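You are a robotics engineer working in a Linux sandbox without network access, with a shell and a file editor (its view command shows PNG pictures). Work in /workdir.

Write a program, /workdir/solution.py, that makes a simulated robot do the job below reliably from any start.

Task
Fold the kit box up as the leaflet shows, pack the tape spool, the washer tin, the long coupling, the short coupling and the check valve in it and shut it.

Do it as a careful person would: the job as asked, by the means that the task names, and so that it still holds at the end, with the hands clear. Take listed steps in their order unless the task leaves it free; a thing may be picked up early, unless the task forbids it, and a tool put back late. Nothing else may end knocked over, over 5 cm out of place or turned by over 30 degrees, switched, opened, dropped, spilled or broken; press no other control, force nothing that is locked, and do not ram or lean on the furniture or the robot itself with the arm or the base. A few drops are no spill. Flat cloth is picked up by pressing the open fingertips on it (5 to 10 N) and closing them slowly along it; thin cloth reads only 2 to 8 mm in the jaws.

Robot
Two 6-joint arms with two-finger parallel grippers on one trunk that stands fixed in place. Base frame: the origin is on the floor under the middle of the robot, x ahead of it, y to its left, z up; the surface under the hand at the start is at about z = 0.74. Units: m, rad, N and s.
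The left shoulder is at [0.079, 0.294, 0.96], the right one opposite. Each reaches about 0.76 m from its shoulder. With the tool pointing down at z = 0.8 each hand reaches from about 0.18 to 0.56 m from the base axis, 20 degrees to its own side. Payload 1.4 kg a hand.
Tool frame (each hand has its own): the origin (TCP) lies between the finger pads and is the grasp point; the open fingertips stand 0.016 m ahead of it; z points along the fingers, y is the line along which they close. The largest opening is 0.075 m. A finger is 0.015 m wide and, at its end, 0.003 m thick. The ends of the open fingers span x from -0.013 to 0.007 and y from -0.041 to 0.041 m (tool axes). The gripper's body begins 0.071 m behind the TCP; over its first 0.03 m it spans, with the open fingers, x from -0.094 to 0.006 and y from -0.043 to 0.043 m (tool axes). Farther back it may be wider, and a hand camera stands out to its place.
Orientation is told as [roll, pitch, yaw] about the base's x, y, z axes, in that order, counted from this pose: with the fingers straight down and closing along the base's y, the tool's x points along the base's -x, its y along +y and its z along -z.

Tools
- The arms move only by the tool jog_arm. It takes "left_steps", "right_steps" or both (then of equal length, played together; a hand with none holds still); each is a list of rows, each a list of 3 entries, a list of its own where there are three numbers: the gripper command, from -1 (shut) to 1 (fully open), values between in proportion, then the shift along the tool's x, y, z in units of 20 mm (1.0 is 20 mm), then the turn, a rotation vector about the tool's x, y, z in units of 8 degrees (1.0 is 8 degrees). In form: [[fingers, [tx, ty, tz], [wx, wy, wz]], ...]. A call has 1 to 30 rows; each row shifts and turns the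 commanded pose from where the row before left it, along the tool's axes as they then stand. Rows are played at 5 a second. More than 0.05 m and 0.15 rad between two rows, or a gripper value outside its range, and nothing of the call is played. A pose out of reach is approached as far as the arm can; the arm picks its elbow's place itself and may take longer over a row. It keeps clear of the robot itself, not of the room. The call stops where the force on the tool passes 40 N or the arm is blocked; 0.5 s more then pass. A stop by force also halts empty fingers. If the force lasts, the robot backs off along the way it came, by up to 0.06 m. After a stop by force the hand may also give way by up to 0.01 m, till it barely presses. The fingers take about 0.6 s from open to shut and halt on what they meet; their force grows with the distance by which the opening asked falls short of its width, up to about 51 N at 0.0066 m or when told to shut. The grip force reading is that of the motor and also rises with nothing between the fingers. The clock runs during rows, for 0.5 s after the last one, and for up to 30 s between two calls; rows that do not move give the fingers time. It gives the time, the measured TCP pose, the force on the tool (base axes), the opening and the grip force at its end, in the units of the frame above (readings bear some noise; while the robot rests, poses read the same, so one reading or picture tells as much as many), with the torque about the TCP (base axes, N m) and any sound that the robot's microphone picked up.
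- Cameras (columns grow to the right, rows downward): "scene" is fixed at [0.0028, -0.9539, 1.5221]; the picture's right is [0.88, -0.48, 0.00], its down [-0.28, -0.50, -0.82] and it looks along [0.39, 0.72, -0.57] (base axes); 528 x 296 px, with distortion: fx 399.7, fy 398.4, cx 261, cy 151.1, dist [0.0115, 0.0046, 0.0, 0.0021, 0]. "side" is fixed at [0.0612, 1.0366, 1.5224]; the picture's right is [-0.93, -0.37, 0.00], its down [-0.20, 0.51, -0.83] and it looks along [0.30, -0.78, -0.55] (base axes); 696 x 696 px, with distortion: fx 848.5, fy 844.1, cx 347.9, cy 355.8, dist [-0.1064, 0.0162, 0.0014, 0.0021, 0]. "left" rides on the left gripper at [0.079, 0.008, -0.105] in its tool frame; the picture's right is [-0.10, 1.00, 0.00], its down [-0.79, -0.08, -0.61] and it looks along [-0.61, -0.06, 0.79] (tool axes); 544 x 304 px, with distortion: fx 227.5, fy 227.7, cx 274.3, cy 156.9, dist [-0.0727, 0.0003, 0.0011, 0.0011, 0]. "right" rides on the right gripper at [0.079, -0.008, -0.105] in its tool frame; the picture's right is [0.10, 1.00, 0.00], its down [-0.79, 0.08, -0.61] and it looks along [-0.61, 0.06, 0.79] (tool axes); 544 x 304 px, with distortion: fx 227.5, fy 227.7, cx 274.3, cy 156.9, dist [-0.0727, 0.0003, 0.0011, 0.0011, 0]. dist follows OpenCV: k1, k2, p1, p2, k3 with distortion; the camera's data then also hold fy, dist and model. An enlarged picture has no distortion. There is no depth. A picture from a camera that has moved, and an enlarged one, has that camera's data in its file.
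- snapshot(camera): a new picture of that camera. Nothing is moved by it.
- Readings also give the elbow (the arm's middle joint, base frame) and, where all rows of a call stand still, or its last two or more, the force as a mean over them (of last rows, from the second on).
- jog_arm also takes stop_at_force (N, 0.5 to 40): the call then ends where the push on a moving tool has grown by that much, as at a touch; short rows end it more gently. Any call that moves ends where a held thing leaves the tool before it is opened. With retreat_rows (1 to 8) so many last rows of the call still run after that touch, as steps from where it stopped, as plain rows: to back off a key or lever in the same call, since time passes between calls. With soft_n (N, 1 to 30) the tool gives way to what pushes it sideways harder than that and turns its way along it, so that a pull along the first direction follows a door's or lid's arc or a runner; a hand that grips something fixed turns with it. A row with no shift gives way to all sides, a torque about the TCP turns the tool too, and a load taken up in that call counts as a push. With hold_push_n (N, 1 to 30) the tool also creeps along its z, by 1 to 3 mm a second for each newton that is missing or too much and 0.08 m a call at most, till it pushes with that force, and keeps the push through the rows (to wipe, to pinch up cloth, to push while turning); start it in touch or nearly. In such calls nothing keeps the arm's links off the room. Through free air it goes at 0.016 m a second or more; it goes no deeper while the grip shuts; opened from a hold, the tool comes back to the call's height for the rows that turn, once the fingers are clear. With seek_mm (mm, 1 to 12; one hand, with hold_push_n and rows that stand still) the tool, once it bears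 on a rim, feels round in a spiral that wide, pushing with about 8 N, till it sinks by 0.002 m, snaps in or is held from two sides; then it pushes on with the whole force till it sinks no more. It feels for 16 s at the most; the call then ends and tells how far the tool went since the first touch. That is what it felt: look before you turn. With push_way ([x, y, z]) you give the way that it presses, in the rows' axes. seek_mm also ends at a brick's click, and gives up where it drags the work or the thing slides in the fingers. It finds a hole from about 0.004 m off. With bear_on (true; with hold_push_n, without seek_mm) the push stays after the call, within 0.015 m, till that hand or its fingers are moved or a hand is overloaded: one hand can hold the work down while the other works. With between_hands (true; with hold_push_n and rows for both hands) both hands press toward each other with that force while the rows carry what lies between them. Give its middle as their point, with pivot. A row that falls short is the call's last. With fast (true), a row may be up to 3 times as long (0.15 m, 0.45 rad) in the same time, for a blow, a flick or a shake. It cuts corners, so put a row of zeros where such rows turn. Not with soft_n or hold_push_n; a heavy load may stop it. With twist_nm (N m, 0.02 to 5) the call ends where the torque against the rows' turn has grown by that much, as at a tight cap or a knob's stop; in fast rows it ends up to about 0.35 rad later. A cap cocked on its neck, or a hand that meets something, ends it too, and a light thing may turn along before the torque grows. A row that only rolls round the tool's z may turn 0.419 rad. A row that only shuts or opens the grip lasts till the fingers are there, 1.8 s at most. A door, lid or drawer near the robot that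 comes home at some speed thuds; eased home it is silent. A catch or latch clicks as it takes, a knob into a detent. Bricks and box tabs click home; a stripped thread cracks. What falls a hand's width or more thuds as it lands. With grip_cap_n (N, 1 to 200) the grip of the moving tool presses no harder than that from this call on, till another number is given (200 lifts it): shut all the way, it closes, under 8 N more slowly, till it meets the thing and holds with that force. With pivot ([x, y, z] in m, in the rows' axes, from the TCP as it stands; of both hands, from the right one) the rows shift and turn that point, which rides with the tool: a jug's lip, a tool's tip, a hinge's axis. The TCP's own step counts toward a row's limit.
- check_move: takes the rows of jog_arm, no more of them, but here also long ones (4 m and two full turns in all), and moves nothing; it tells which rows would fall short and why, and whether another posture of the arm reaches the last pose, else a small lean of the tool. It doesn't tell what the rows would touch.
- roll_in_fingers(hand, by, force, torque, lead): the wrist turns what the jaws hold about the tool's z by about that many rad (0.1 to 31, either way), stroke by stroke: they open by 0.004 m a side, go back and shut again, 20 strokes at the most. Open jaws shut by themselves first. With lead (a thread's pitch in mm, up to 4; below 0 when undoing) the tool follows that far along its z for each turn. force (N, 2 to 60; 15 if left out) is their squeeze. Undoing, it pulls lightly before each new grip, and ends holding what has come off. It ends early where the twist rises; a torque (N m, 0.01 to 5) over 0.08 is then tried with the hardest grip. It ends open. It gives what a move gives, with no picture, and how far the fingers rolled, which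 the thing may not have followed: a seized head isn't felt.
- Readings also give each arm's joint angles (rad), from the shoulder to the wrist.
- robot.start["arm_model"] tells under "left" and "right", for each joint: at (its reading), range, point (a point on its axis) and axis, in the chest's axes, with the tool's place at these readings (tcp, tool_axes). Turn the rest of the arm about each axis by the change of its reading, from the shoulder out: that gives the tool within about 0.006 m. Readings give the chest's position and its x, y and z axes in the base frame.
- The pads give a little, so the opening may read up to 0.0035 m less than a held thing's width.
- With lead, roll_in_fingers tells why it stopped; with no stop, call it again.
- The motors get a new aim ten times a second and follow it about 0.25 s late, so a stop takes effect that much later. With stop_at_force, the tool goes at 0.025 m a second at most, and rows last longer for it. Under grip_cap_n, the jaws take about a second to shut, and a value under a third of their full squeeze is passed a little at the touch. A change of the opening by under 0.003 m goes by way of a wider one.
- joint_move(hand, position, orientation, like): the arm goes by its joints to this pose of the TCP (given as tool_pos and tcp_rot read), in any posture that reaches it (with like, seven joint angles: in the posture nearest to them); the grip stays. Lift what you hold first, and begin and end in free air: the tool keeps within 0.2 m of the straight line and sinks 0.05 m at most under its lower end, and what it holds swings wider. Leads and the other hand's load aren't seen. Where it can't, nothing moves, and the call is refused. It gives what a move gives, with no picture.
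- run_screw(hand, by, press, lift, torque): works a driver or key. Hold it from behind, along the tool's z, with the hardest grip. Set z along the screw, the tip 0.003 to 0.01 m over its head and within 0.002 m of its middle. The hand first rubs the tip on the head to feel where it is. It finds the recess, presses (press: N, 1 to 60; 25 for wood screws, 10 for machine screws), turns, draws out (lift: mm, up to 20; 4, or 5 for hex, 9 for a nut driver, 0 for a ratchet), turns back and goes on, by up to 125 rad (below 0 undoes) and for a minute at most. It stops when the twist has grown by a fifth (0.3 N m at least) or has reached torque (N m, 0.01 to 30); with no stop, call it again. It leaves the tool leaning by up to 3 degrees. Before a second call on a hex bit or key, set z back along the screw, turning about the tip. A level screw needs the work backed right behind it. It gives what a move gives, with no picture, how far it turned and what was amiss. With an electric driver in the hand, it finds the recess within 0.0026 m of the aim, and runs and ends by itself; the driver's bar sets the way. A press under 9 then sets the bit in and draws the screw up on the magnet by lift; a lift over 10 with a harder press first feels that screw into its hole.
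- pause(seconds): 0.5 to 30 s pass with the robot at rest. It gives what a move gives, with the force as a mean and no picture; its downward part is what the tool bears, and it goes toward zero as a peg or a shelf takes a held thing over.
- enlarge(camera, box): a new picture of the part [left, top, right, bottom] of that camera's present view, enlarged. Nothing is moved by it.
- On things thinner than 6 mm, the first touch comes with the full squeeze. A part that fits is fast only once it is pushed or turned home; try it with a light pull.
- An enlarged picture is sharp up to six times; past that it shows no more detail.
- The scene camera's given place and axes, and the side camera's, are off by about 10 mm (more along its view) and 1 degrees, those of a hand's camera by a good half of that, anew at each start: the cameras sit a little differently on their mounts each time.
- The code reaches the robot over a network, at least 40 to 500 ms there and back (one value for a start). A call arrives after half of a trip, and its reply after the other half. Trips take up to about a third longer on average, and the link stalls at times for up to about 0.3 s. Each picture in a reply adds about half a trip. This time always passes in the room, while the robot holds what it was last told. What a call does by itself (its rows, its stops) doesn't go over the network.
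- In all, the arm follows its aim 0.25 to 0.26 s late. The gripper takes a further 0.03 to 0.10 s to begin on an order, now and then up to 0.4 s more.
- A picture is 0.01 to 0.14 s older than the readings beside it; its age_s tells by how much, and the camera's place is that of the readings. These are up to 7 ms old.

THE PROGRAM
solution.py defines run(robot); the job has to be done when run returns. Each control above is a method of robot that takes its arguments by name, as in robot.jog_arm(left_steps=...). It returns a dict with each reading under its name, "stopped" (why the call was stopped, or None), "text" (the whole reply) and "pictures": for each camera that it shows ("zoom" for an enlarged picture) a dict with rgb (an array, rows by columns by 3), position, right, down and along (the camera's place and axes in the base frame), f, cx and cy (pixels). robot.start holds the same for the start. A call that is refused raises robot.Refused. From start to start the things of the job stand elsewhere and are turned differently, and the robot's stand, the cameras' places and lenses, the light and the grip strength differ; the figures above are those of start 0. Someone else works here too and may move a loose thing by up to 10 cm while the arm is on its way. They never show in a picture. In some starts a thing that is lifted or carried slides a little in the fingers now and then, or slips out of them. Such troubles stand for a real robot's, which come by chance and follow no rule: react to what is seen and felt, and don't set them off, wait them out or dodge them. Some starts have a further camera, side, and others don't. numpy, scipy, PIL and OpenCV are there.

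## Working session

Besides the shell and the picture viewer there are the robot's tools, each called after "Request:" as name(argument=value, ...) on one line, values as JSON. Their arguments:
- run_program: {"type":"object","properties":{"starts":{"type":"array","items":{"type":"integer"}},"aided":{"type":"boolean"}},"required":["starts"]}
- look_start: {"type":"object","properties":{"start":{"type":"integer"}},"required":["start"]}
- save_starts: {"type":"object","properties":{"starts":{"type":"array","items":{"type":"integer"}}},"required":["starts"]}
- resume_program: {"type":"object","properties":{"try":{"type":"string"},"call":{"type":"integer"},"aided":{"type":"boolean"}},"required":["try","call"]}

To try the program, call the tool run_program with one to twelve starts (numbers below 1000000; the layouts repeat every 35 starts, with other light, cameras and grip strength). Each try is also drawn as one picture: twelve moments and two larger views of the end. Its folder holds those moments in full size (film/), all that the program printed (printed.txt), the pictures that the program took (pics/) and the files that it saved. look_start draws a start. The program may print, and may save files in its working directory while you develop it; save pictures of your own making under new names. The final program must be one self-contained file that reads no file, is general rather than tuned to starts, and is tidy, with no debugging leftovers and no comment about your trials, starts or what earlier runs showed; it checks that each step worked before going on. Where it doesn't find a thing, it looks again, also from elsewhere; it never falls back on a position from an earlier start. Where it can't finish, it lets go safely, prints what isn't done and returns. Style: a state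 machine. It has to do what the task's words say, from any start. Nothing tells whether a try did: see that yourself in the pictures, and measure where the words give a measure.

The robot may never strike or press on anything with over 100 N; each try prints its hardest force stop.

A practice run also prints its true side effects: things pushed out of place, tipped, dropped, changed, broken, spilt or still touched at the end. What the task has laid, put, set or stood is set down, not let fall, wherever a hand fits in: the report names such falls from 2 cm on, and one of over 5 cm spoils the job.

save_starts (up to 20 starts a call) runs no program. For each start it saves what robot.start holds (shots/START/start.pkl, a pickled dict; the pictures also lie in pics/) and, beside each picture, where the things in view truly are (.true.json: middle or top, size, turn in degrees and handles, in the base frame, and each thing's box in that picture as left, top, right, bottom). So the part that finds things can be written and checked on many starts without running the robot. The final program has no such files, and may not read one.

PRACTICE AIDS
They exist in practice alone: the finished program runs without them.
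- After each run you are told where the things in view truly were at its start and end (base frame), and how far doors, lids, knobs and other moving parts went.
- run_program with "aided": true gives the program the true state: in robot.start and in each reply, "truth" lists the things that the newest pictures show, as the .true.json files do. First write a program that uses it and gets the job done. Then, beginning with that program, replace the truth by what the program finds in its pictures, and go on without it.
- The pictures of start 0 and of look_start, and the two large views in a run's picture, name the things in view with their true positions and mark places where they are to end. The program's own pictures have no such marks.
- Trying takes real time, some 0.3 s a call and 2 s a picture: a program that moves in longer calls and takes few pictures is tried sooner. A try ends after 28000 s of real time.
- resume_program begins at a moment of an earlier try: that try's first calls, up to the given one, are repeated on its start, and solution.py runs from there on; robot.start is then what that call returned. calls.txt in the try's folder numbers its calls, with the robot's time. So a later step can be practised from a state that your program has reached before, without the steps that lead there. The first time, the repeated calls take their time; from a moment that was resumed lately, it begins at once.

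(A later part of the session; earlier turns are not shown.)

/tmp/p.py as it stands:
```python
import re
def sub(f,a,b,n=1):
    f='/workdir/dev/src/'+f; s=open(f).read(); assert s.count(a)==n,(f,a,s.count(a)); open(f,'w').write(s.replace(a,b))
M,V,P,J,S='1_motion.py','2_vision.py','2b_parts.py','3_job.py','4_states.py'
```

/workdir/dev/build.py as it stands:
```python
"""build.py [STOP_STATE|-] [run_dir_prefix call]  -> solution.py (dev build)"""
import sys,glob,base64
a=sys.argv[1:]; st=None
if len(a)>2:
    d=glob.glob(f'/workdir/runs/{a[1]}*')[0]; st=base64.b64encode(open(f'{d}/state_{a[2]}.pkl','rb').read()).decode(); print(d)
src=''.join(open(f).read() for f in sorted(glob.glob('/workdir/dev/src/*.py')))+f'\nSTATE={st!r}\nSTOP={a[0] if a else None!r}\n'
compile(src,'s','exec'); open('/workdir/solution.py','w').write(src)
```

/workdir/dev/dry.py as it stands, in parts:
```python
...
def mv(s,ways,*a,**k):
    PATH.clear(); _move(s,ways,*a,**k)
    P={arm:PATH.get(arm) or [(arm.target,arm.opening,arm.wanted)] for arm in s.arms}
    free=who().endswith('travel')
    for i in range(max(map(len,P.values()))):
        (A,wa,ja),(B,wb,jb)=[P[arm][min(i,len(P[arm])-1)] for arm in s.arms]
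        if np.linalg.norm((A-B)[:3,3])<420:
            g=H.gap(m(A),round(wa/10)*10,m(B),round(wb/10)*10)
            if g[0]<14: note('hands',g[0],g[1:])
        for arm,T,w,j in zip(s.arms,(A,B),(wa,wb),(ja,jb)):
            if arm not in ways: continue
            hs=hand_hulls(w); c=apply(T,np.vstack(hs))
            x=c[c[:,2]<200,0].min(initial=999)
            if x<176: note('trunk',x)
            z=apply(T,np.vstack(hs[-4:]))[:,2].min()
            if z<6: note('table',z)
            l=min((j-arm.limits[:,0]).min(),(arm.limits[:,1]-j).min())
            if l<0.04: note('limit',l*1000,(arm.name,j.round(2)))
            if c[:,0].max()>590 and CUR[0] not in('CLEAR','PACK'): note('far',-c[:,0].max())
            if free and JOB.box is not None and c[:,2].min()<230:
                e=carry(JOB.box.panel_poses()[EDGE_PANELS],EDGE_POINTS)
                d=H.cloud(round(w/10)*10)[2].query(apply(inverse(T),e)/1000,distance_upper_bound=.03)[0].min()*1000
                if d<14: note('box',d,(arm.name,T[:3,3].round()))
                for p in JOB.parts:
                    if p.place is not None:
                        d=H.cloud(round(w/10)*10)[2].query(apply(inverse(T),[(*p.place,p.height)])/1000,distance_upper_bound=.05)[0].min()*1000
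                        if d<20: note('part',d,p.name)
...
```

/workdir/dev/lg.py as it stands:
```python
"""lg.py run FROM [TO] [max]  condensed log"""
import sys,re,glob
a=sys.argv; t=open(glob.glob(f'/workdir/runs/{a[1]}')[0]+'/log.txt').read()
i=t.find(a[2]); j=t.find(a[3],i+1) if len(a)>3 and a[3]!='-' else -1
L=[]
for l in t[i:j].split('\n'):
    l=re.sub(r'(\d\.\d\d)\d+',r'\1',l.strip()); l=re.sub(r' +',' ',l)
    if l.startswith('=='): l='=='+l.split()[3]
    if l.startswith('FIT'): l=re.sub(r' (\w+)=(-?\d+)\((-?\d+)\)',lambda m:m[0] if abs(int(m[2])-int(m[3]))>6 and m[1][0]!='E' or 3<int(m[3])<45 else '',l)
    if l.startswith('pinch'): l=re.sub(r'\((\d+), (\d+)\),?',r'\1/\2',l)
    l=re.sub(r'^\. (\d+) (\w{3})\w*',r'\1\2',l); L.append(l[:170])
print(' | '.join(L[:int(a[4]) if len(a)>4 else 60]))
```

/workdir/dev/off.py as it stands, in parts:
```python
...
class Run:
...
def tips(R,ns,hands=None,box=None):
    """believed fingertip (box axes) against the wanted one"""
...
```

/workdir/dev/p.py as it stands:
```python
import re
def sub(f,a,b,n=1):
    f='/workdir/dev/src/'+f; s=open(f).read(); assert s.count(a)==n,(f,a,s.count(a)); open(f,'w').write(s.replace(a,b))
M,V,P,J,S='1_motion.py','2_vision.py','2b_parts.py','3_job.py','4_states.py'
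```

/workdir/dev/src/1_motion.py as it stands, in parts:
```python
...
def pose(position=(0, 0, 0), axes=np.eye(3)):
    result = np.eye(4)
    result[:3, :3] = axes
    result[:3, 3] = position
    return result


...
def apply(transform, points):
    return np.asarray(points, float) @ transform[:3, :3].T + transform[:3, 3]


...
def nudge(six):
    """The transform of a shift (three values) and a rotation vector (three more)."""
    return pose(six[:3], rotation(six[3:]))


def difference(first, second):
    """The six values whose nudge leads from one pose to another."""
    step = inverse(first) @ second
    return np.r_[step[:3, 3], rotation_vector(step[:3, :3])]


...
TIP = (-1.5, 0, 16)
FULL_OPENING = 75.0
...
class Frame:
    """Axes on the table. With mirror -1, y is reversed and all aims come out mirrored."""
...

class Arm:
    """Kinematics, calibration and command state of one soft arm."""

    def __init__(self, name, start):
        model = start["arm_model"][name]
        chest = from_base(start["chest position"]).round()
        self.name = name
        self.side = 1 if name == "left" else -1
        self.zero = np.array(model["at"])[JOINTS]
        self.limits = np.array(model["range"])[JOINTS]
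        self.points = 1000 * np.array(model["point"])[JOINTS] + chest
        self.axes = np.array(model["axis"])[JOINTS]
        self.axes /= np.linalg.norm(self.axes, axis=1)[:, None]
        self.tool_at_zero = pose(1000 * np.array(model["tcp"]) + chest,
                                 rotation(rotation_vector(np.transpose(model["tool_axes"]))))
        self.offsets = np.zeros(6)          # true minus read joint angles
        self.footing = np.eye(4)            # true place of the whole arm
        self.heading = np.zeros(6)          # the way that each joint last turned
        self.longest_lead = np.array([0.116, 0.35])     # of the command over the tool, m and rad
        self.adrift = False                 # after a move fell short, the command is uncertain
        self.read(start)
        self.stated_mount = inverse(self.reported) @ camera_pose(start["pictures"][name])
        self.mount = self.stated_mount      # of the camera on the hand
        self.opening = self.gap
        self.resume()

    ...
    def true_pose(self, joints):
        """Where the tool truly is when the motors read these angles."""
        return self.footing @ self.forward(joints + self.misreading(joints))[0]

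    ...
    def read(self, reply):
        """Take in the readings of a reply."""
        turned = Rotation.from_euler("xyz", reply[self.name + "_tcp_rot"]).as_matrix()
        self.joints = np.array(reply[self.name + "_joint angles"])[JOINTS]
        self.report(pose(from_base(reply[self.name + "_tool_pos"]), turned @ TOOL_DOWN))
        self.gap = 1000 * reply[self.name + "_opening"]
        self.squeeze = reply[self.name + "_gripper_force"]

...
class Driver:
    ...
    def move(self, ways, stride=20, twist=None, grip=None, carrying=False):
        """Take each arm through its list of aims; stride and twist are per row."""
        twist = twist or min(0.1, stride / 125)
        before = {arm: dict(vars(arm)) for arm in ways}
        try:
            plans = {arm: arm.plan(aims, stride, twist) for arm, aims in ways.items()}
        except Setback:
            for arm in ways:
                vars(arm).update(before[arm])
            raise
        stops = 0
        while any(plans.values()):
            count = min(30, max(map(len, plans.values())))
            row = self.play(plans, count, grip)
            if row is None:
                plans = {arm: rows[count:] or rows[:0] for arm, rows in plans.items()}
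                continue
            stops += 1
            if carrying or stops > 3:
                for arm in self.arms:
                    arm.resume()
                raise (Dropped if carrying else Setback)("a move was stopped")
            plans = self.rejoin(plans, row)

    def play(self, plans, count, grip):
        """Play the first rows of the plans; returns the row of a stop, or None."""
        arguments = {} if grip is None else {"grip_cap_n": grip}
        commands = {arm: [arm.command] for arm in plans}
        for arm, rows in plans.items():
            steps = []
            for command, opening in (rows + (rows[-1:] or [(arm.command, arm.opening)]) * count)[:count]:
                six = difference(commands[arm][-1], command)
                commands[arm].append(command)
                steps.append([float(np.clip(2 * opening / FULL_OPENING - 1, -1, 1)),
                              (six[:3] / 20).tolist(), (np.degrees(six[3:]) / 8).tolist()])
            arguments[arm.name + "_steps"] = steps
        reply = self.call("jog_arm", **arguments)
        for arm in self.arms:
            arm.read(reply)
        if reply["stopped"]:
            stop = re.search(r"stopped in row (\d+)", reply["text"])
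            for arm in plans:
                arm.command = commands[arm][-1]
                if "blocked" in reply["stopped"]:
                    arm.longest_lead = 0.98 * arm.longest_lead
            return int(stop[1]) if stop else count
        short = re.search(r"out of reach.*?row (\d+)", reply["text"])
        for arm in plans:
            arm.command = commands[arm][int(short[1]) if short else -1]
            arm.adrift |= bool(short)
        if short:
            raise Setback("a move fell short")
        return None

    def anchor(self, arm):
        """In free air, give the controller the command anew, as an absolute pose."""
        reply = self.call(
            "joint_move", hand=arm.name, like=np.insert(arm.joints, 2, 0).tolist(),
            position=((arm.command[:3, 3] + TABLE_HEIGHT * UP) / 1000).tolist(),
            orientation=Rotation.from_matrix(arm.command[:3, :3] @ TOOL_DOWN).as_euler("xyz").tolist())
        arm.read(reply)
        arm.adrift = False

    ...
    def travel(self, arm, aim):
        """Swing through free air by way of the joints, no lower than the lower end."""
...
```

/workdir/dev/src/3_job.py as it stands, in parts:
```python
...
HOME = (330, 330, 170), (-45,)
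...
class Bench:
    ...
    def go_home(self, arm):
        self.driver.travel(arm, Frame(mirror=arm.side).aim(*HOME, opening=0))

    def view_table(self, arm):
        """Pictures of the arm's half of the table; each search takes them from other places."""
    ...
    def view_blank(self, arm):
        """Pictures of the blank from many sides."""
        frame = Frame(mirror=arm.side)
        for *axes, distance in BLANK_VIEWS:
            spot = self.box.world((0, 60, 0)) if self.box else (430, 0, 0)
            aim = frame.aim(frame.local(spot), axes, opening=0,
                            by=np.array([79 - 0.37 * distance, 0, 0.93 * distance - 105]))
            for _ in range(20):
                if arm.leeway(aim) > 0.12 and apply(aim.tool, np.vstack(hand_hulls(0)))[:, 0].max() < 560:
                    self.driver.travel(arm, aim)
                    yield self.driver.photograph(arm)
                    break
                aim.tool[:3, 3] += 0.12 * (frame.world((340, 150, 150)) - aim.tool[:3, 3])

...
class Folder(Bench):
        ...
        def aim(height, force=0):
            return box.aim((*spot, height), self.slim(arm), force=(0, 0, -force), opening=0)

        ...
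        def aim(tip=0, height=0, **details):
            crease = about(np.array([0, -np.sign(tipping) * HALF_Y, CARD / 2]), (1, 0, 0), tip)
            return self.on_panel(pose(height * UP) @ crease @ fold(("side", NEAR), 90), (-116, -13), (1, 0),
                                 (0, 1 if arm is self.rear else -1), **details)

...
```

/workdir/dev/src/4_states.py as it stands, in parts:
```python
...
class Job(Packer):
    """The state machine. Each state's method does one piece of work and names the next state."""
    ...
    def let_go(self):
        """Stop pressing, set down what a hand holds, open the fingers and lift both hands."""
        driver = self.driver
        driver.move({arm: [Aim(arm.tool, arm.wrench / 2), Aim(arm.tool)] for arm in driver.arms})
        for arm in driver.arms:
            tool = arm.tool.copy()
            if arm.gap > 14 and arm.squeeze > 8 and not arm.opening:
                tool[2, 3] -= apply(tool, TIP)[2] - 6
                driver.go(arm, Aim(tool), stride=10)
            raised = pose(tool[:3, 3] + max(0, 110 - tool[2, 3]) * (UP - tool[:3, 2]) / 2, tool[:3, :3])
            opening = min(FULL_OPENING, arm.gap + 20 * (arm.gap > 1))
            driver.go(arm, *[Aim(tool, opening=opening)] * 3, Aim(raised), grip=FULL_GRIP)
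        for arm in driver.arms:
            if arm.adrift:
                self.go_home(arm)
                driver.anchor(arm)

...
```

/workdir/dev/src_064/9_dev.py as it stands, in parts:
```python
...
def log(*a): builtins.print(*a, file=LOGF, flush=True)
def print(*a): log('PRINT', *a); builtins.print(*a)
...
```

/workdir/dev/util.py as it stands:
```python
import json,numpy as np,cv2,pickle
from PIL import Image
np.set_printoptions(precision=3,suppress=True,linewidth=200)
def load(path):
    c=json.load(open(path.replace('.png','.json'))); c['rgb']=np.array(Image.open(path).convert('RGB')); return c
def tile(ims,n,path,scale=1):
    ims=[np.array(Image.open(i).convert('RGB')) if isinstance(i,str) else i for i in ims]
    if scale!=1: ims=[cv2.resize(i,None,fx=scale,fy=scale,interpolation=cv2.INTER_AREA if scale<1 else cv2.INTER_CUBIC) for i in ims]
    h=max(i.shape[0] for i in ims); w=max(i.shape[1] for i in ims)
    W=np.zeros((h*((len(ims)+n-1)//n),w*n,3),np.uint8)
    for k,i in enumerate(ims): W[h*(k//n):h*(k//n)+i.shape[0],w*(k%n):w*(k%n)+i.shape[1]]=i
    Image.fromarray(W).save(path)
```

View /tmp/o.png

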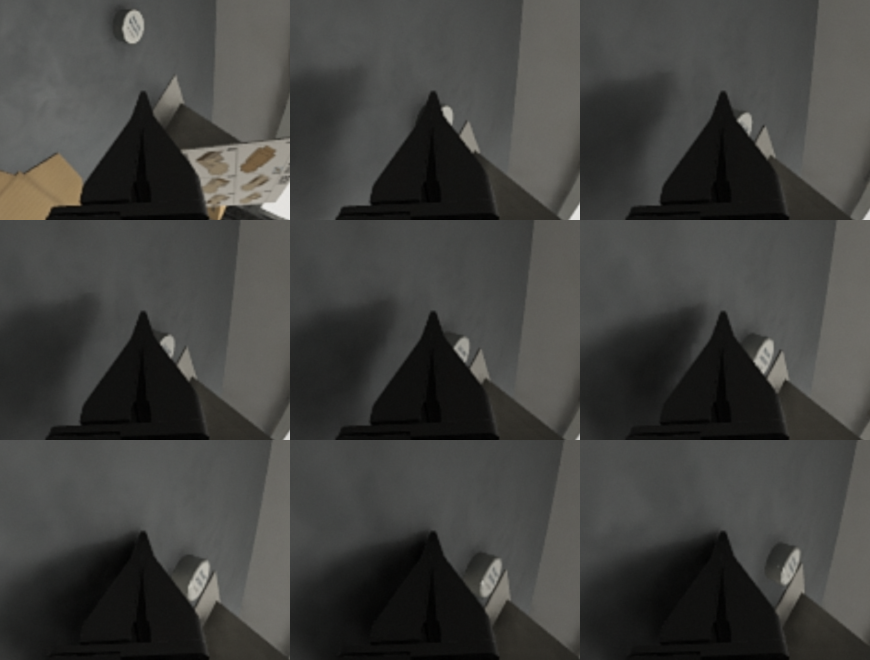

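```bash
cd /workdir && cat > dev/drift.py <<'E'
exec(open('dev/off.py').read())
for spec in sys.argv[1:]:
  R=Run(spec)
  for a0 in R.job.driver.arms:
    rows=[]
    for c in R.calls:
        if c['name']=='jog_arm' and a0.name+'_steps' in c['args'] and c['by'] in('view_table','view_blank','take_station','go_home') and c['args'][a0.name+'_steps']<30:
            a=copy.copy(a0); A=c['arms'][a.name]; a.heading=A['heading']; a.read(c['r'])
            rows.append(np.r_[c['n'],apply(a.tool,TIP)-apply(a.true_pose(A['wanted']),TIP)])
    rows=np.array(rows); builtins.print(spec[4:],a0.name[0],*[','.join(str(int(round(v))) for v in np.median(rows[rows[:,0]//80==k,1:],axis=0)) for k in np.unique(rows[:,0]//80)],sep='  ')
E
python dev/drift.py 066_start{3,7,0,2,4,9,6}
```

```text
start3  l  0,1,-1  0,0,-2  2,0,-1  2,-1,-1  3,-2,-2  4,-3,-1  4,-3,0  6,-4,1  7,-4,3  8,-4,5  8,-4,6
start3  r  0,0,0  -1,0,1  -2,1,1  -2,2,1  -2,4,2  -3,5,2  -4,7,2  -4,7,1  -5,9,1  -5,10,2  -7,11,1
start7  l  0,1,0  -1,0,-1  0,2,1  -1,4,3  -2,8,4  -2,10,7  -3,12,8  -5,14,10  -4,8,4
start7  r  -1,0,-1  1,2,0  2,2,-1  3,0,0  4,-1,0  4,-2,-1  3,-3,0  3,-3,1  -2,-4,1
start0  l  -1,0,0  0,2,-1  0,1,-1  -2,-1,-1  -1,-1,0  0,0,0  -3,-1,-2  -4,0,-2
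start0  r  0,0,0  -1,0,-1  -1,1,0  -1,0,1  1,0,4  -1,0,6  -1,1,4  -2,4,4
start2  l  -1,0,-1  -1,0,-2  -1,0,-4  -1,0,-3  -2,-1,-4  -3,-1,-2  -3,-2,-3  -2,-2,-3  -3,-1,-4  -3,0,-2
start2  r  -1,0,-2  0,0,-3  0,-1,-3  0,0,-2  0,1,1  -1,1,2  0,1,3  -1,-1,6  -2,1,4  -1,1,4
start4  l  0,-1,-1  -1,0,0  -1,-1,1  0,-1,0  -1,1,0  -2,1,-1  -1,0,0
start4  r  -1,0,-1  2,2,-4  -3,0,-1  -2,-1,-2  1,0,-2  1,-1,-1  2,-1,0
start9  l  -1,0,-1  0,0,-1  1,2,0  -1,1,0  -2,0,1  -2,0,0  0,0,-6  0,-1,-4  0,-3,-5  -2,-3,-4
start9  r  -1,0,0  -1,-1,1  -2,-3,1  -1,-1,2  -1,0,2  1,-2,6  -2,-1,-1  -1,-1,1  -1,0,1  -1,1,1
start6  l  -1,0,0  -1,2,1  -1,1,3  -2,0,4  -2,-1,5  -2,0,-2  -2,0,-1  -3,0,-1  -2,1,-1
start6  r  0,-1,-1  0,-1,0  1,0,1  2,0,0  3,0,0  0,-1,4  1,-3,4  0,1,4  0,0,4
```

```bash
cd /workdir && cat > /tmp/a.py <<'E'
exec(open('/workdir/dev/p.py').read())
sub(M,'''                six = difference(commands[arm][-1], command)
                commands[arm].append(command)
                steps.append([float(np.clip(2 * opening / FULL_OPENING - 1, -1, 1)),
                              (six[:3] / 20).tolist(), (np.degrees(six[3:]) / 8).tolist()])
''','''                six = (difference(commands[arm][-1], command) / ROW_UNITS).round(arm.digits)
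                commands[arm].append(commands[arm][-1] @ nudge(six * ROW_UNITS))
                steps.append([float(np.clip(2 * opening / FULL_OPENING - 1, -1, 1)),
                              *six.reshape(2, 3).tolist()])
''')
sub(M,'''

class Arm:''','''ROW_UNITS = np.repeat([20, np.radians(8)], 3)


class Arm:''')
E
python /tmp/a.py; cat > dev/src/9z_test.py <<'E'


def _t(self):
    d = self.driver; d.arms[0].digits = 2; d.arms[1].digits = 9
    for a in d.arms: self.go_home(a)
    P = [((300, 200, 220), (-20, 0)), ((400, 250, 120), (10, 10, 12)), ((400, 251, 119), (10, 10.1, 12)), ((330, 330, 170), (-45,))]
    def show(t): log(t, *[np.r_[apply(a.tool, TIP) - apply(a.target, TIP), np.degrees(difference(a.target, a.tool)[3:])] for a in d.arms])
    for i in range(44):
        d.move({a: [Frame(mirror=a.side).aim(*p) for p in P] for a in d.arms}, 30)
        if i % 10 == 0 or i > 39: show(i)
        if i in (40, 42):
            t = ROBOT.clock
            for a in d.arms: d.anchor(a)
            show(f'anchored {ROBOT.clock - t:.1f}')
    raise Halt
Job.on_survey = _t
E
python dev/build.py
```

```text
(no output)
```

Request:
run_program(starts=[7], aided=true)

```text
start 7: the program ran to its end; ended at 270 s after 50 calls; force stops 0; side effects: none; picture: runs/067_start7/film.png
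truly, at the start (base frame, m): kit box middle [0.48, -0.018, 0.741], turned -177.0 degrees; tape spool middle [0.6, 0.238, 0.748], turned 68.0 degrees; kit box inside top [0.481, -0.019, 0.743], turned -177.0 degrees; washer tin middle [0.388, 0.226, 0.75], turned 156.0 degrees; long coupling middle [0.457, -0.527, 0.761], turned 88.0 degrees; short coupling middle [0.377, -0.417, 0.754], turned -55.0 degrees; check valve middle [0.566, -0.394, 0.752], turned -9.0 degrees; kit box right lid wing middle [0.386, -0.226, 0.741], turned to 0.0 degrees (shut 90.0, open 0.0); kit box right back ear middle [0.37, -0.126, 0.741], turned to 0.0 degrees (shut 90.0, open 0.0); kit box lid middle [0.492, -0.217, 0.741], turned to 0.0 degrees (shut 90.0, open 0.0); kit box back wall middle [0.487, -0.12, 0.741], turned to -0.0 degrees (shut 90.0, open 0.0); kit box right side middle [0.363, -0.025, 0.741], turned to 0.0 degrees (shut 90.0, open 0.0); kit box lid flap middle [0.498, -0.309, 0.741], turned to 0.0 degrees (shut 90.0, open 0.0); kit box left lid wing middle [0.599, -0.213, 0.741], turned to 0.0 degrees (shut 90.0, open 0.0); kit box right front ear middle [0.358, 0.078, 0.741], turned to -0.0 degrees (shut 90.0, open 0.0); kit box left back ear middle [0.603, -0.112, 0.741], turned to 0.0 degrees (shut 90.0, open 0.0)
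truly, at the end (base frame, m): kit box middle [0.48, -0.018, 0.741], turned -177.0 degrees; tape spool middle [0.6, 0.238, 0.748], turned 68.0 degrees; kit box inside top [0.481, -0.019, 0.743], turned -177.0 degrees; washer tin middle [0.388, 0.226, 0.75], turned 156.0 degrees; long coupling middle [0.457, -0.527, 0.761], turned 88.0 degrees; short coupling middle [0.377, -0.417, 0.754], turned -55.0 degrees; check valve middle [0.566, -0.394, 0.752], turned -9.0 degrees; kit box right lid wing middle [0.386, -0.226, 0.741], turned to 0.0 degrees (shut 90.0, open 0.0); kit box lid flap middle [0.498, -0.309, 0.741], turned to 0.0 degrees (shut 90.0, open 0.0); kit box lid middle [0.492, -0.217, 0.741], turned to 0.0 degrees (shut 90.0, open 0.0); kit box right back ear middle [0.37, -0.126, 0.741], turned to 0.0 degrees (shut 90.0, open 0.0); kit box inner wall middle [0.471, 0.142, 0.741], turned to -0.0 degrees (shut 90.0, open 0.0); kit box right front ear middle [0.358, 0.078, 0.741], turned to -0.0 degrees (shut 90.0, open 0.0); kit box wall top middle [0.473, 0.113, 0.741], turned to -0.0 degrees (shut 90.0, open 0.0); kit box back wall middle [0.487, -0.12, 0.741], turned to -0.0 degrees (shut 90.0, open 0.0); kit box front wall middle [0.474, 0.084, 0.741], turned to -0.0 degrees (shut 90.0, open 0.0)
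truly, parts that move: kit box right lid wing turns from 90 (shut) to 0 (open) degrees: 0 at the start, 0 to 0 on the way, 0 at the end; kit box right back ear turns from 90 (shut) to 0 (open) degrees: 0 at the start, 0 to 0 on the way, 0 at the end; kit box lid turns from 90 (shut) to 0 (open) degrees: 0 at the start, 0 to 0 on the way, 0 at the end; kit box back wall turns from 90 (shut) to 0 (open) degrees: -0 at the start, -0 to -0 on the way, -0 at the end; kit box right side turns from 90 (shut) to 0 (open) degrees: 0 at the start, 0 to 0 on the way, 0 at the end; kit box lid flap turns from 90 (shut) to 0 (open) degrees: 0 at the start, 0 to 0 on the way, 0 at the end; kit box left lid wing turns from 90 (shut) to 0 (open) degrees: 0 at the start, 0 to 0 on the way, 0 at the end; kit box right front ear turns from 90 (shut) to 0 (open) degrees: -0 at the start, -0 to -0 on the way, -0 at the end
```

```bash
cd /workdir && cat runs/067*/log.txt
```

```text
== SURVEY call 0 clock 0 real 0
    . 1 go_home x=480 y=-18 yaw=3
0 [-2.3 -0.8 -2.   0.7  0.3 -0.1] [-0.9  1.1  0.1 -0.1 -0.2  0.3]
10 [-2.3 -1.2 -0.8  0.6 -0.   0.2] [-2.2  1.6  1.6 -0.3 -0.3  0.2]
20 [-1.8 -1.  -1.   0.3  0.1 -0.1] [-2.8  2.6  2.6 -0.6 -0.3 -0.1]
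30 [-1.8 -1.2 -1.1  0.7 -0.   0.1] [-3.6  3.7  4.7 -0.9 -0.7 -0.3]
40 [-1.9 -1.1 -1.4  0.7  0.3 -0.1] [-4.5  3.6  7.4 -1.1 -0.9 -0.2]
anchored 1.6 [-2.  -0.7 -1.4  0.7  0.3  0.2] [-7.3 -0.5  5.7 -0.6  0.5 -0.4]
41 [-1.7 -1.1 -1.8  0.6  0.1  0.3] [0.2 1.3 0.6 0.1 0.1 0. ]
42 [-1.8 -1.3 -0.9  0.6 -0.  -0. ] [ 0.5  1.  -0.5  0.2 -0.1  0.2]
anchored 1.6 [-2.  -0.2 -1.   0.6  0.2  0.4] [-0.1  0.1 -0.7  0.1  0.1 -0.1]
43 [-1.4 -0.6 -0.6  0.3  0.2 -0. ] [-0.   0.5  0.2 -0.1 -0.1  0.2]
END clock 269.7 real 187
```

```bash
cd /workdir && rm dev/src/9z_test.py && cat > /tmp/a.py <<'E'
exec(open('/workdir/dev/p.py').read())
sub(M,".round(arm.digits)\n",".round(2)\n")
sub(M,'''        """Play the first rows of the plans; returns the row of a stop, or None."""''','''        """Play the first rows of the plans; returns the row of a stop, or None.

        The rows are rounded here, so that the command is tracked just as the controller sums it.
        """''')
sub(M,'''            for arm in plans:
                arm.command = commands[arm][-1]
                if "blocked"''','''            for arm in self.arms:
                arm.adrift = True
            for arm in plans:
                arm.command = commands[arm][-1]
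                if "blocked"''')
sub(M,"# after a move fell short, the command is uncertain","# after a stop, the command is known only roughly")
sub(M,'''        """In free air, give the controller the command anew, as an absolute pose."""
''','''        """In free air, give the controller an uncertain command anew, as an absolute pose."""
        if not arm.adrift:
            return
        arm.adrift = False
''')
sub(M,'''        arm.read(reply)
        arm.adrift = False
''','''        arm.read(reply)
''')
sub(J,'''aim(*HOME, opening=0))
''','''aim(*HOME, opening=0))
        self.driver.anchor(arm)
''')
sub(J,'''        self.driver.travel(arm, aim)

    def look''','''        self.driver.travel(arm, aim)
        self.driver.anchor(arm)

    def look''')
sub(S,'''        for arm in driver.arms:
            if arm.adrift:
                self.go_home(arm)
                driver.anchor(arm)
''','')
E
python /tmp/a.py; python dev/lg.py 066_start1 '== CREASE_SIDES' - 85 | sed 's/[0-9]*cre S[nf]=[0-9]* | //g'; echo;  python dev/lg.py 066_start4 '== CREASE_SIDES' - 130 | sed 's/[0-9]*cre S[nf]=[0-9]* | //g; s/FIT#[0-9]* [-0-9. ]*([-0-9 ]*) | //g'
```

```text
==111 | 115dra x=378 y=-111 yaw=-14 | FIT#1 1.00 377.7 -111.3 -13.9 (378 -111 -14) | 124dra y=-119 yaw=-9 | FIT#2 0.83 378.2 -119.8 -8.7 (377 -119 -9) Sf=46(0) | 133dra y=-121 | FIT#3 0.81 378.7 -121.5 -7.5 (377 -121 -8) Sf=47(0) | FIT#4 0.59 377.7 -121.1 -7.8 (377 -121 -8) | table [-148.3 -0.8 -1.1] | 144cre Sn=4 x=376 | TEXT 148 crease ['stopped in row 6 (right hand): the held thing left the tool; the commanded pose is now the measured one'] | 148cre Sn=5 x=372 | 149cre Sn=1 x=369 | pinch (-142.2, 0) False [54/10 54/10 49/11 48/10 9/0] | 150cre Sn=5 x=366 y=-123 | FIT#5 0.38 374.4 -122.1 -7.5 (366 -123 -9) | PRINT While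 creasing the side walls: the box has moved. | ==155 | FIT#6 0.88 366.5 -124.1 -9.7 (366 -123 -9) Sn=6(5) Sf=41(0) | FIT#7 0.98 366.2 -122.8 -9.5 (367 -122 -9) Sn=0(5) | 172dra x=368 | FIT#8 0.99 367.6 -122.2 -9.0 (369 -122 -9) Sn=0(5) | FIT#9 0.99 368.4 -121.9 -8.9 (369 -122 -9) Sn=0(5) | 191dra x=370 | FIT#10 0.99 369.0 -122.0 -8.8 (370 -122 -9) Sn=0(5) | FIT#11 0.70 369.5 -121.4 -9.1 (370 -122 -9) | table [-148. 1.4 -1.8] | TEXT 204 crease ["right hand out of reach, approached as far as the arm can: row 2 (row 2: the arm would meet the robot's body; short by 0.00 m and"] | PRINT While creasing the side walls: a move fell short. | TEXT 205 let_go ["right hand out of reach, approached as far as the arm can: row 1 (row 1: the arm would meet the robot's body; short by 0.00 m and"] | 205let x=368 | ==205 | 206tak back=4 lid=3 Sn=40 x=430 y=-280 yaw=-18 | FIT#12 0.08 460.7 -388.4 -7.5 (430 -280 -18) back=0(4) Sn=61(40) | 211loo front=15 top=9 inner=8 back=-1 lid=-0 x=327 y=-328 yaw=-81 | FIT#13 0.03 333.2 -404.9 -48.0 (327 -327 -81) front=0(15) top=0(9) inner=0(8) Sn=61(39) | PRINT While creasing the side walls: the box doesn't look as it should. | 214let front=9 top=4 inner=4 Sn=36 x=334 y=-325 yaw=-74 | 216let front=2 top=1 inner=1 back=1 Sn=29 x=362 y=-334 yaw=-72 | ==220 | FIT#14 0.19 360.4 -330.6 -65.1 (362 -334 -72) Sn=20(29) Sf=60(0) | FIT#15 0.44 372.0 -356.4 -67.5 (362 -334 -72) Sn=28(29) Sf=21(0) | PRINT While creasing the side walls: the box doesn't look as it should. | ==231 | FIT#16 0.18 361.6 -329.4 -66.5 (362 -334 -72) Sn=21(29) Sf=60(0) | FIT#17 0.42 373.7 -357.3 -67.8 (362 -334 -72) Sn=28(29) Sf=19(0) | PRINT While creasing the side walls: the box doesn't look as it should. | ==242 | FIT#18 0.20 361.6 -327.3 -66.9 (362 -334 -72) Sn=25(29) Sf=60(0) | FIT#19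 0.44 373.1 -356.3 -67.5 (362 -334 -72) Sn=27(29) Sf=21(0) | PRINT While creasing the side walls: the box doesn't look as it should. | ==253 | FIT#20 0.20 361.1 -328.8 -66.6 (362 -334 -72) Sn=20(29) Sf=60(0) | FIT#21 0.43 372.6 -355.7 -67.5 (362 -334 -72) Sn=28(29) Sf=27(0) | PRINT While creasing the side walls: the box doesn't look as it should. | ==264 | FIT#22 0.22 361.4 -328.2 -67.6 (362 -334 -72) Sn=20(29) Sf=60(0) | FIT#23 0.46 372.8 -356.3 -67.6 (362 -334 -72) Sn=28(29) Sf=22(0) | ==272 | PRINT While standing the side walls up: the blank is out of reach. | ==275 | FIT#24 0.50 372.6 -357.2 -67.9 (362 -334 -72) Sn=28(29) Sf=18(0) | FIT#25 0.44 372.3 -356.5 -67.9 (362 -334 -72) Sn=28(29) Sf=55(0) | PRINT While standing the side walls up: the box doesn't look as it should. | ==283 | FIT#26 0.52 373.4 -357.2 -68.0 (362 -334 -72) Sn=27(29) Sf=20(0) | FIT#27 0.51 373.5 -357.2 -68.0 (362 -334 -72) Sn=27(29) Sf=20(0) | PRINT While standing the side walls up: the blank is out of reach. | ==291 | FIT#28 0.49 369.3 -357.3 -67.7 (362 -334 -72) Sn=28(29) Sf=25(0) | FIT#29 0.49 369.6 -357.5 -67.6 (362 -334 -72) Sn=27(29) Sf=23(0) | PRINT While standing the side walls up: the blank is out of reach. | ==300 | FIT#30 0.49 370.7 -356.9 -67.9 (362 -334 -72) Sn=27(29) Sf=20(0) | FIT#31 0.49 370.5 -356.9 -67.8 (362 -334 -72) Sn=27(29) Sf=20(0) | PRINT While standing the side walls up: the blank is out of reach. | ==308 | FIT#32 0.52 372.1 -357.6 -67.9 (362 -334 -72) Sn=28(29) Sf=19(0) | FIT#33 0.52 372.1 -357.6 -67.9 (362 -334 -72) Sn=28(29) Sf=18(0) | PRINT While standing the side walls up: the blank is out of reach. | ==317 | FIT#34 0.50 369.7 -356.9 -67.8 (362 -334 -72) Sn=29(29) Sf=26(0) | FIT#35 0.49 369.1 -356.9 -67.8 (362 -334 -72) Sn=29(29) Sf=27(0)

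==127 | 131dra x=405 y=-99 | FIT#2 0.92 401.7 -99.3 1.4 (405 -99 2) Sn=43(0) | table [-150.1 -3.8 -0. ] | 144cre x=401 | pinch (-142.2, 0) False [49/14 33/0] | table [-150.9 -3.8 0. ] | 154cre x=399 | TEXT 155 crease ['stopped in row 3 (right hand): the held thing left the tool; the commanded pose is now the measured one'] | 156cre x=394 | 157cre x=391 | pinch (-142.2, 0) False [48/15 14/3 1/4 0/1] | 159cre x=388 yaw=0 | table [-150.5 -4.7 -3.9] | 167cre x=386 | pinch (-142.2, 0) True [63/13 59/13 55/11 49/13 48/14 48/13 47/13] | FIT#6 0.99 383.1 -99.9 -0.0 (385 -99 0) Sn=9(12) | ==178 | 182dra x=393 y=-114 | FIT#7 0.99 390.5 -114.7 -0.3 (393 -114 0) Sn=12(12) | 191dra y=-116 | FIT#8 1.00 391.4 -116.6 -0.2 (394 -116 0) Sn=12(12) | FIT#9 1.00 391.6 -116.9 -0.2 (394 -116 0) Sn=11(12) | 209dra x=395 | FIT#10 0.99 391.9 -117.5 -0.1 (395 -117 0) Sn=11(12) | FIT#11 0.93 391.5 -117.9 -0.2 (395 -117 0) Sn=0(12) | FIT#12 0.92 391.9 -118.1 -0.3 (395 -117 0) Sn=0(12) | PRINT While creasing the side walls: the box won't slide into place. | ==235 | FIT#13 0.94 393.5 -117.5 -0.1 (395 -117 0) Sn=0(12) | table [-147.6 -1.3 0.6] | 246cre Sn=14 x=393 | pinch (-142.2, 0) True [52/15 48/14 48/13 48/14 47/13 47/14 47/13] | FIT#15 1.00 390.8 -118.2 -0.1 (393 -117 0) Sn=21(22) | ==256 | table [139.4 -21.3 -0.5] | 264cre x=395 y=-118 | 269cre x=407 y=-120 | pinch (142.2, -20) True [43/0 0/20 0/21 0/21 0/21 0/22 0/21] | 270cre x=410 yaw=2 | FIT#17 0.94 406.5 -122.1 1.0 (410 -121 2) Sn=34(22) | ==273 | 277dra x=396 | FIT#18 0.88 391.0 -120.2 1.1 (396 -119 2) Sn=38(22) Sf=8(0) | table [140.3 -21.9 -0.6] | 291cre x=401 | TEXT 296 crease ['stopped in row 6 (right hand): the force on the tool passed its limit at 40 N (the readings are from after the stop); the commande'] | 296cre x=404 | 297cre x=410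 y=-122 yaw=4 | pinch (142.2, -20) False [43/0 0/6 0/6 0/6 0/7 0/6 0/0] | 298cre x=415 y=-124 | PRINT While creasing the side walls: the box has moved. | ==303 | FIT#21 1.00 414.3 -124.0 4.0 (415 -124 4) Sn=24(22) | 311dra x=396 y=-119 | FIT#22 0.99 393.7 -120.0 3.2 (396 -119 4) Sn=25(22) | 322cre x=399 | table [143.9 -18.8 -1.3] | 326cre x=404 | pinch (142.2, -20) False [43/0 0/5 0/4 0/2] | 329cre x=409 | table [134.4 -22.1 -0.7] | 339cre x=411 | 344cre x=422 y=-123 yaw=7 | pinch (142.2, -20) True [43/0 0/10 0/9 0/10 0/10 0/10 0/9] | 345cre x=426 | FIT#25 1.00 423.6 -124.6 7.0 (426 -124 7) Sn=22(22) | ==349 | 353dra x=401 y=-120 yaw=5 | FIT#26 0.99 397.9 -120.2 4.8 (401 -120 5) Sn=30(22) | 363cre x=403 | 365cre x=405 | table [141.1 -19.6 -1.2] | 368cre x=408 | 373cre x=423 y=-123 yaw=8 | pinch (142.2, -20) True [43/0 0/38 0/38 0/38 0/39 0/38 0/38] | 374cre x=428 | FIT#28 0.98 424.2 -123.9 8.9 (428 -123 9) Sn=29(22) | ==378 | 382dra x=402 y=-120 | FIT#29 0.99 399.1 -120.2 6.1 (402 -120 7) Sn=24(22) | 392cre x=405 | 393cre x=407 | table [136.7 -20.3 -0.8] | 402cre x=417 | pinch (142.2, -20) True [43/0 0/40 0/40 0/40 0/41 0/40 0/40] | 403cre x=423 yaw=10 | FIT#31 1.00 420.2 -122.1 9.3 (423 -121 10) Sn=22(22) | ==407 | 411dra x=400 yaw=7 | FIT#32 0.99 397.3 -119.9 6.2 (400 -119 7) Sn=28(22) | 422cre x=404 | table [143.5 -19.6 -1.1] | 426cre x=408 | 431cre x=427 y=-123 yaw=10 | pinch (142.2, -20) True [45/0 0/19 0/19 0/19 0/19 0/18 0/19] | 432cre x=429 | FIT#34 0.94 424.9 -124.1 9.8 (429 -123 10) Sn=32(22) | ==436 | 440dra x=405 y=-120 yaw=7 | FIT#35 1.00 402.0 -120.2 7.1 (405 -120 7) Sn=20(22) | 449dra x=403 | FIT#36 0.99 400.3 -120.3 6.7 (403 -120 7) Sn=28(22) | FIT#37 0.86 400.9 -118.8 6.9 (403 -120 7)
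```

```bash
cd /workdir && cat > /tmp/a.py <<'E'
exec(open('dev/off.py').read())
R=Run('066_start4'); tips(R,[*range(258,266),*range(331,340)])
E
python /tmp/a.py; for s in 0 2 5 6 7 8 9 10 17; do echo -n "$s: "; grep -A12 '  table' runs/066_start$s/log.txt | grep '  table\|  pinch' | python -c "
import sys,re
o=[]
for l in sys.stdin:
    v=[float(x) for x in re.findall(r'-?\d+\.?\d*',l)]
    if 'table' in l: t=v
    else:
        k={-142.2:'Sn',142.2:'Sf',-130:'Wn',130:'Wf',15:'Fl'}[v[0]]; d=t[1]-v[1] if k=='Fl' else abs(t[0])-abs(v[0])
        o.append(f'{k}{d:+.0f}'+('ok' if 'True' in l and v[-2]>25 else 'X%d'%sum(g>25 for g in v[2::2])))
print(*o)"; done
```

```text
259 crease r [110. -20.  11.] err [-3.9 -3.7 -1.3] F [0. 0. 0.] w 73.3
260 crease r [110. -20.  11.] err [-2.8 -2.5 -2.8] F [0. 0. 0.] w 73.3
261 crease r [110. -20.  11.] err [ 0.1 -0.4 -0.1] F [0. 0. 0.] w 73.3
262 crease r [110. -20.   2.] err [-6.7 -1.1  1. ] F [  0.   0. -20.] w 73.1
263 crease r [117. -20.  -1.] err [-4.  -1.7  2.8] F [  0.   0. -20.] w 42.6
264 crease r [113. -22.   2.] err [-5.3 -0.9 -1. ] F [  0.   0. -20.] w 0.0
265 crease r [134. -22.   1.] err [-29.   -2.6  -1.7] F [  0.   0. -20.] w 0.0
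332 crease r [110. -20.  11.] err [-7.8 -1.6 -1.7] F [0. 0. 0.] w 73.3
333 crease r [110. -20.  11.] err [-7.5 -2.  -1.6] F [0. 0. 0.] w 73.3
334 crease r [110. -20.  11.] err [8.3 3.  7.1] F [0. 0. 0.] w 73.3
335 crease r [110. -20.  11.] err [6.8 2.1 3.7] F [0. 0. 0.] w 73.3
336 crease r [110. -20.  11.] err [-7.8 -2.7 -0.5] F [0. 0. 0.] w 73.3
337 crease r [110. -20.   2.] err [-11.6  -2.3   1.8] F [  0.   0. -20.] w 73.0
338 crease r [117. -20.  -1.] err [-4.8 -1.8  1.7] F [  0.   0. -20.] w 43.4
339 crease r [112. -22.   1.] err [-5.2 -0.2 -0.8] F [  0.   0. -20.] w 0.0
0: Sn+6ok Sn+7ok Sf+1ok Sf-1ok Wn+8X4 Wn+7ok Wn+7ok Wf-2ok Wf+0ok Fl+5ok Wf-0ok Fl+5ok Wf-0ok
2: Sn+5ok Sn+7ok Sf-0ok Sf-1ok Wn+9ok Wn+12ok Wf-4ok Wn+9ok Wn+11X1 Wf-4ok Wf-7ok Wf-5ok Fl+4ok Fl+5ok
5: Sn+4ok Sn+4ok Sf+1ok Sf+0ok Wn+8ok Wn+7ok Wf-2ok Wf-3ok Fl+4ok Wf-4ok Wf-1X1 Fl+5ok
6: Sn+4ok Sn+4ok Sf+2ok Sf+4ok Sf+0ok Wn+8ok Wn+9ok Wf-4ok Wf-0ok Wf-2ok Fl+5ok Fl+5ok
7: Sn+4ok Sf+2ok Sn+18ok Sf-11ok
8: Sn+6ok Sf-1ok Sn+2ok Sf-3ok Wn+10ok Wn+9ok Wf-4ok Wf+2X1 Wf-2X1 Wf-2ok Fl+4ok Wf-5ok Wn+8ok Wf-3ok Fl+5ok
9: Sn+6X5 Sn+6ok Sn+7ok Sf-1X1 Sf-1X5 Sf-1ok Sf+2ok Wn+6X5 Wn+6ok Wf-4ok Wf-1ok Wn+7ok Wf-4ok Fl+4ok Fl+4ok Wf-6X1
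10: Sn+6ok Sn+6ok Sf+2ok Sf+0ok Wn+3ok Wn+6ok Wf+0ok Wn+6ok Wf-2ok Wn+6X1 Fl+3ok Fl+3ok
17: Sn+6X1 Sn+9ok Sn+9ok Sf-3X4 Sf-4ok Sf+4X1 Sf-1ok Sf-1ok Wn+4X4 Wn+6ok Wf+2ok Wf-5ok Wn+5ok Wf+3ok Fl+4ok Wf+2ok Fl+7ok Wf-2X1
```

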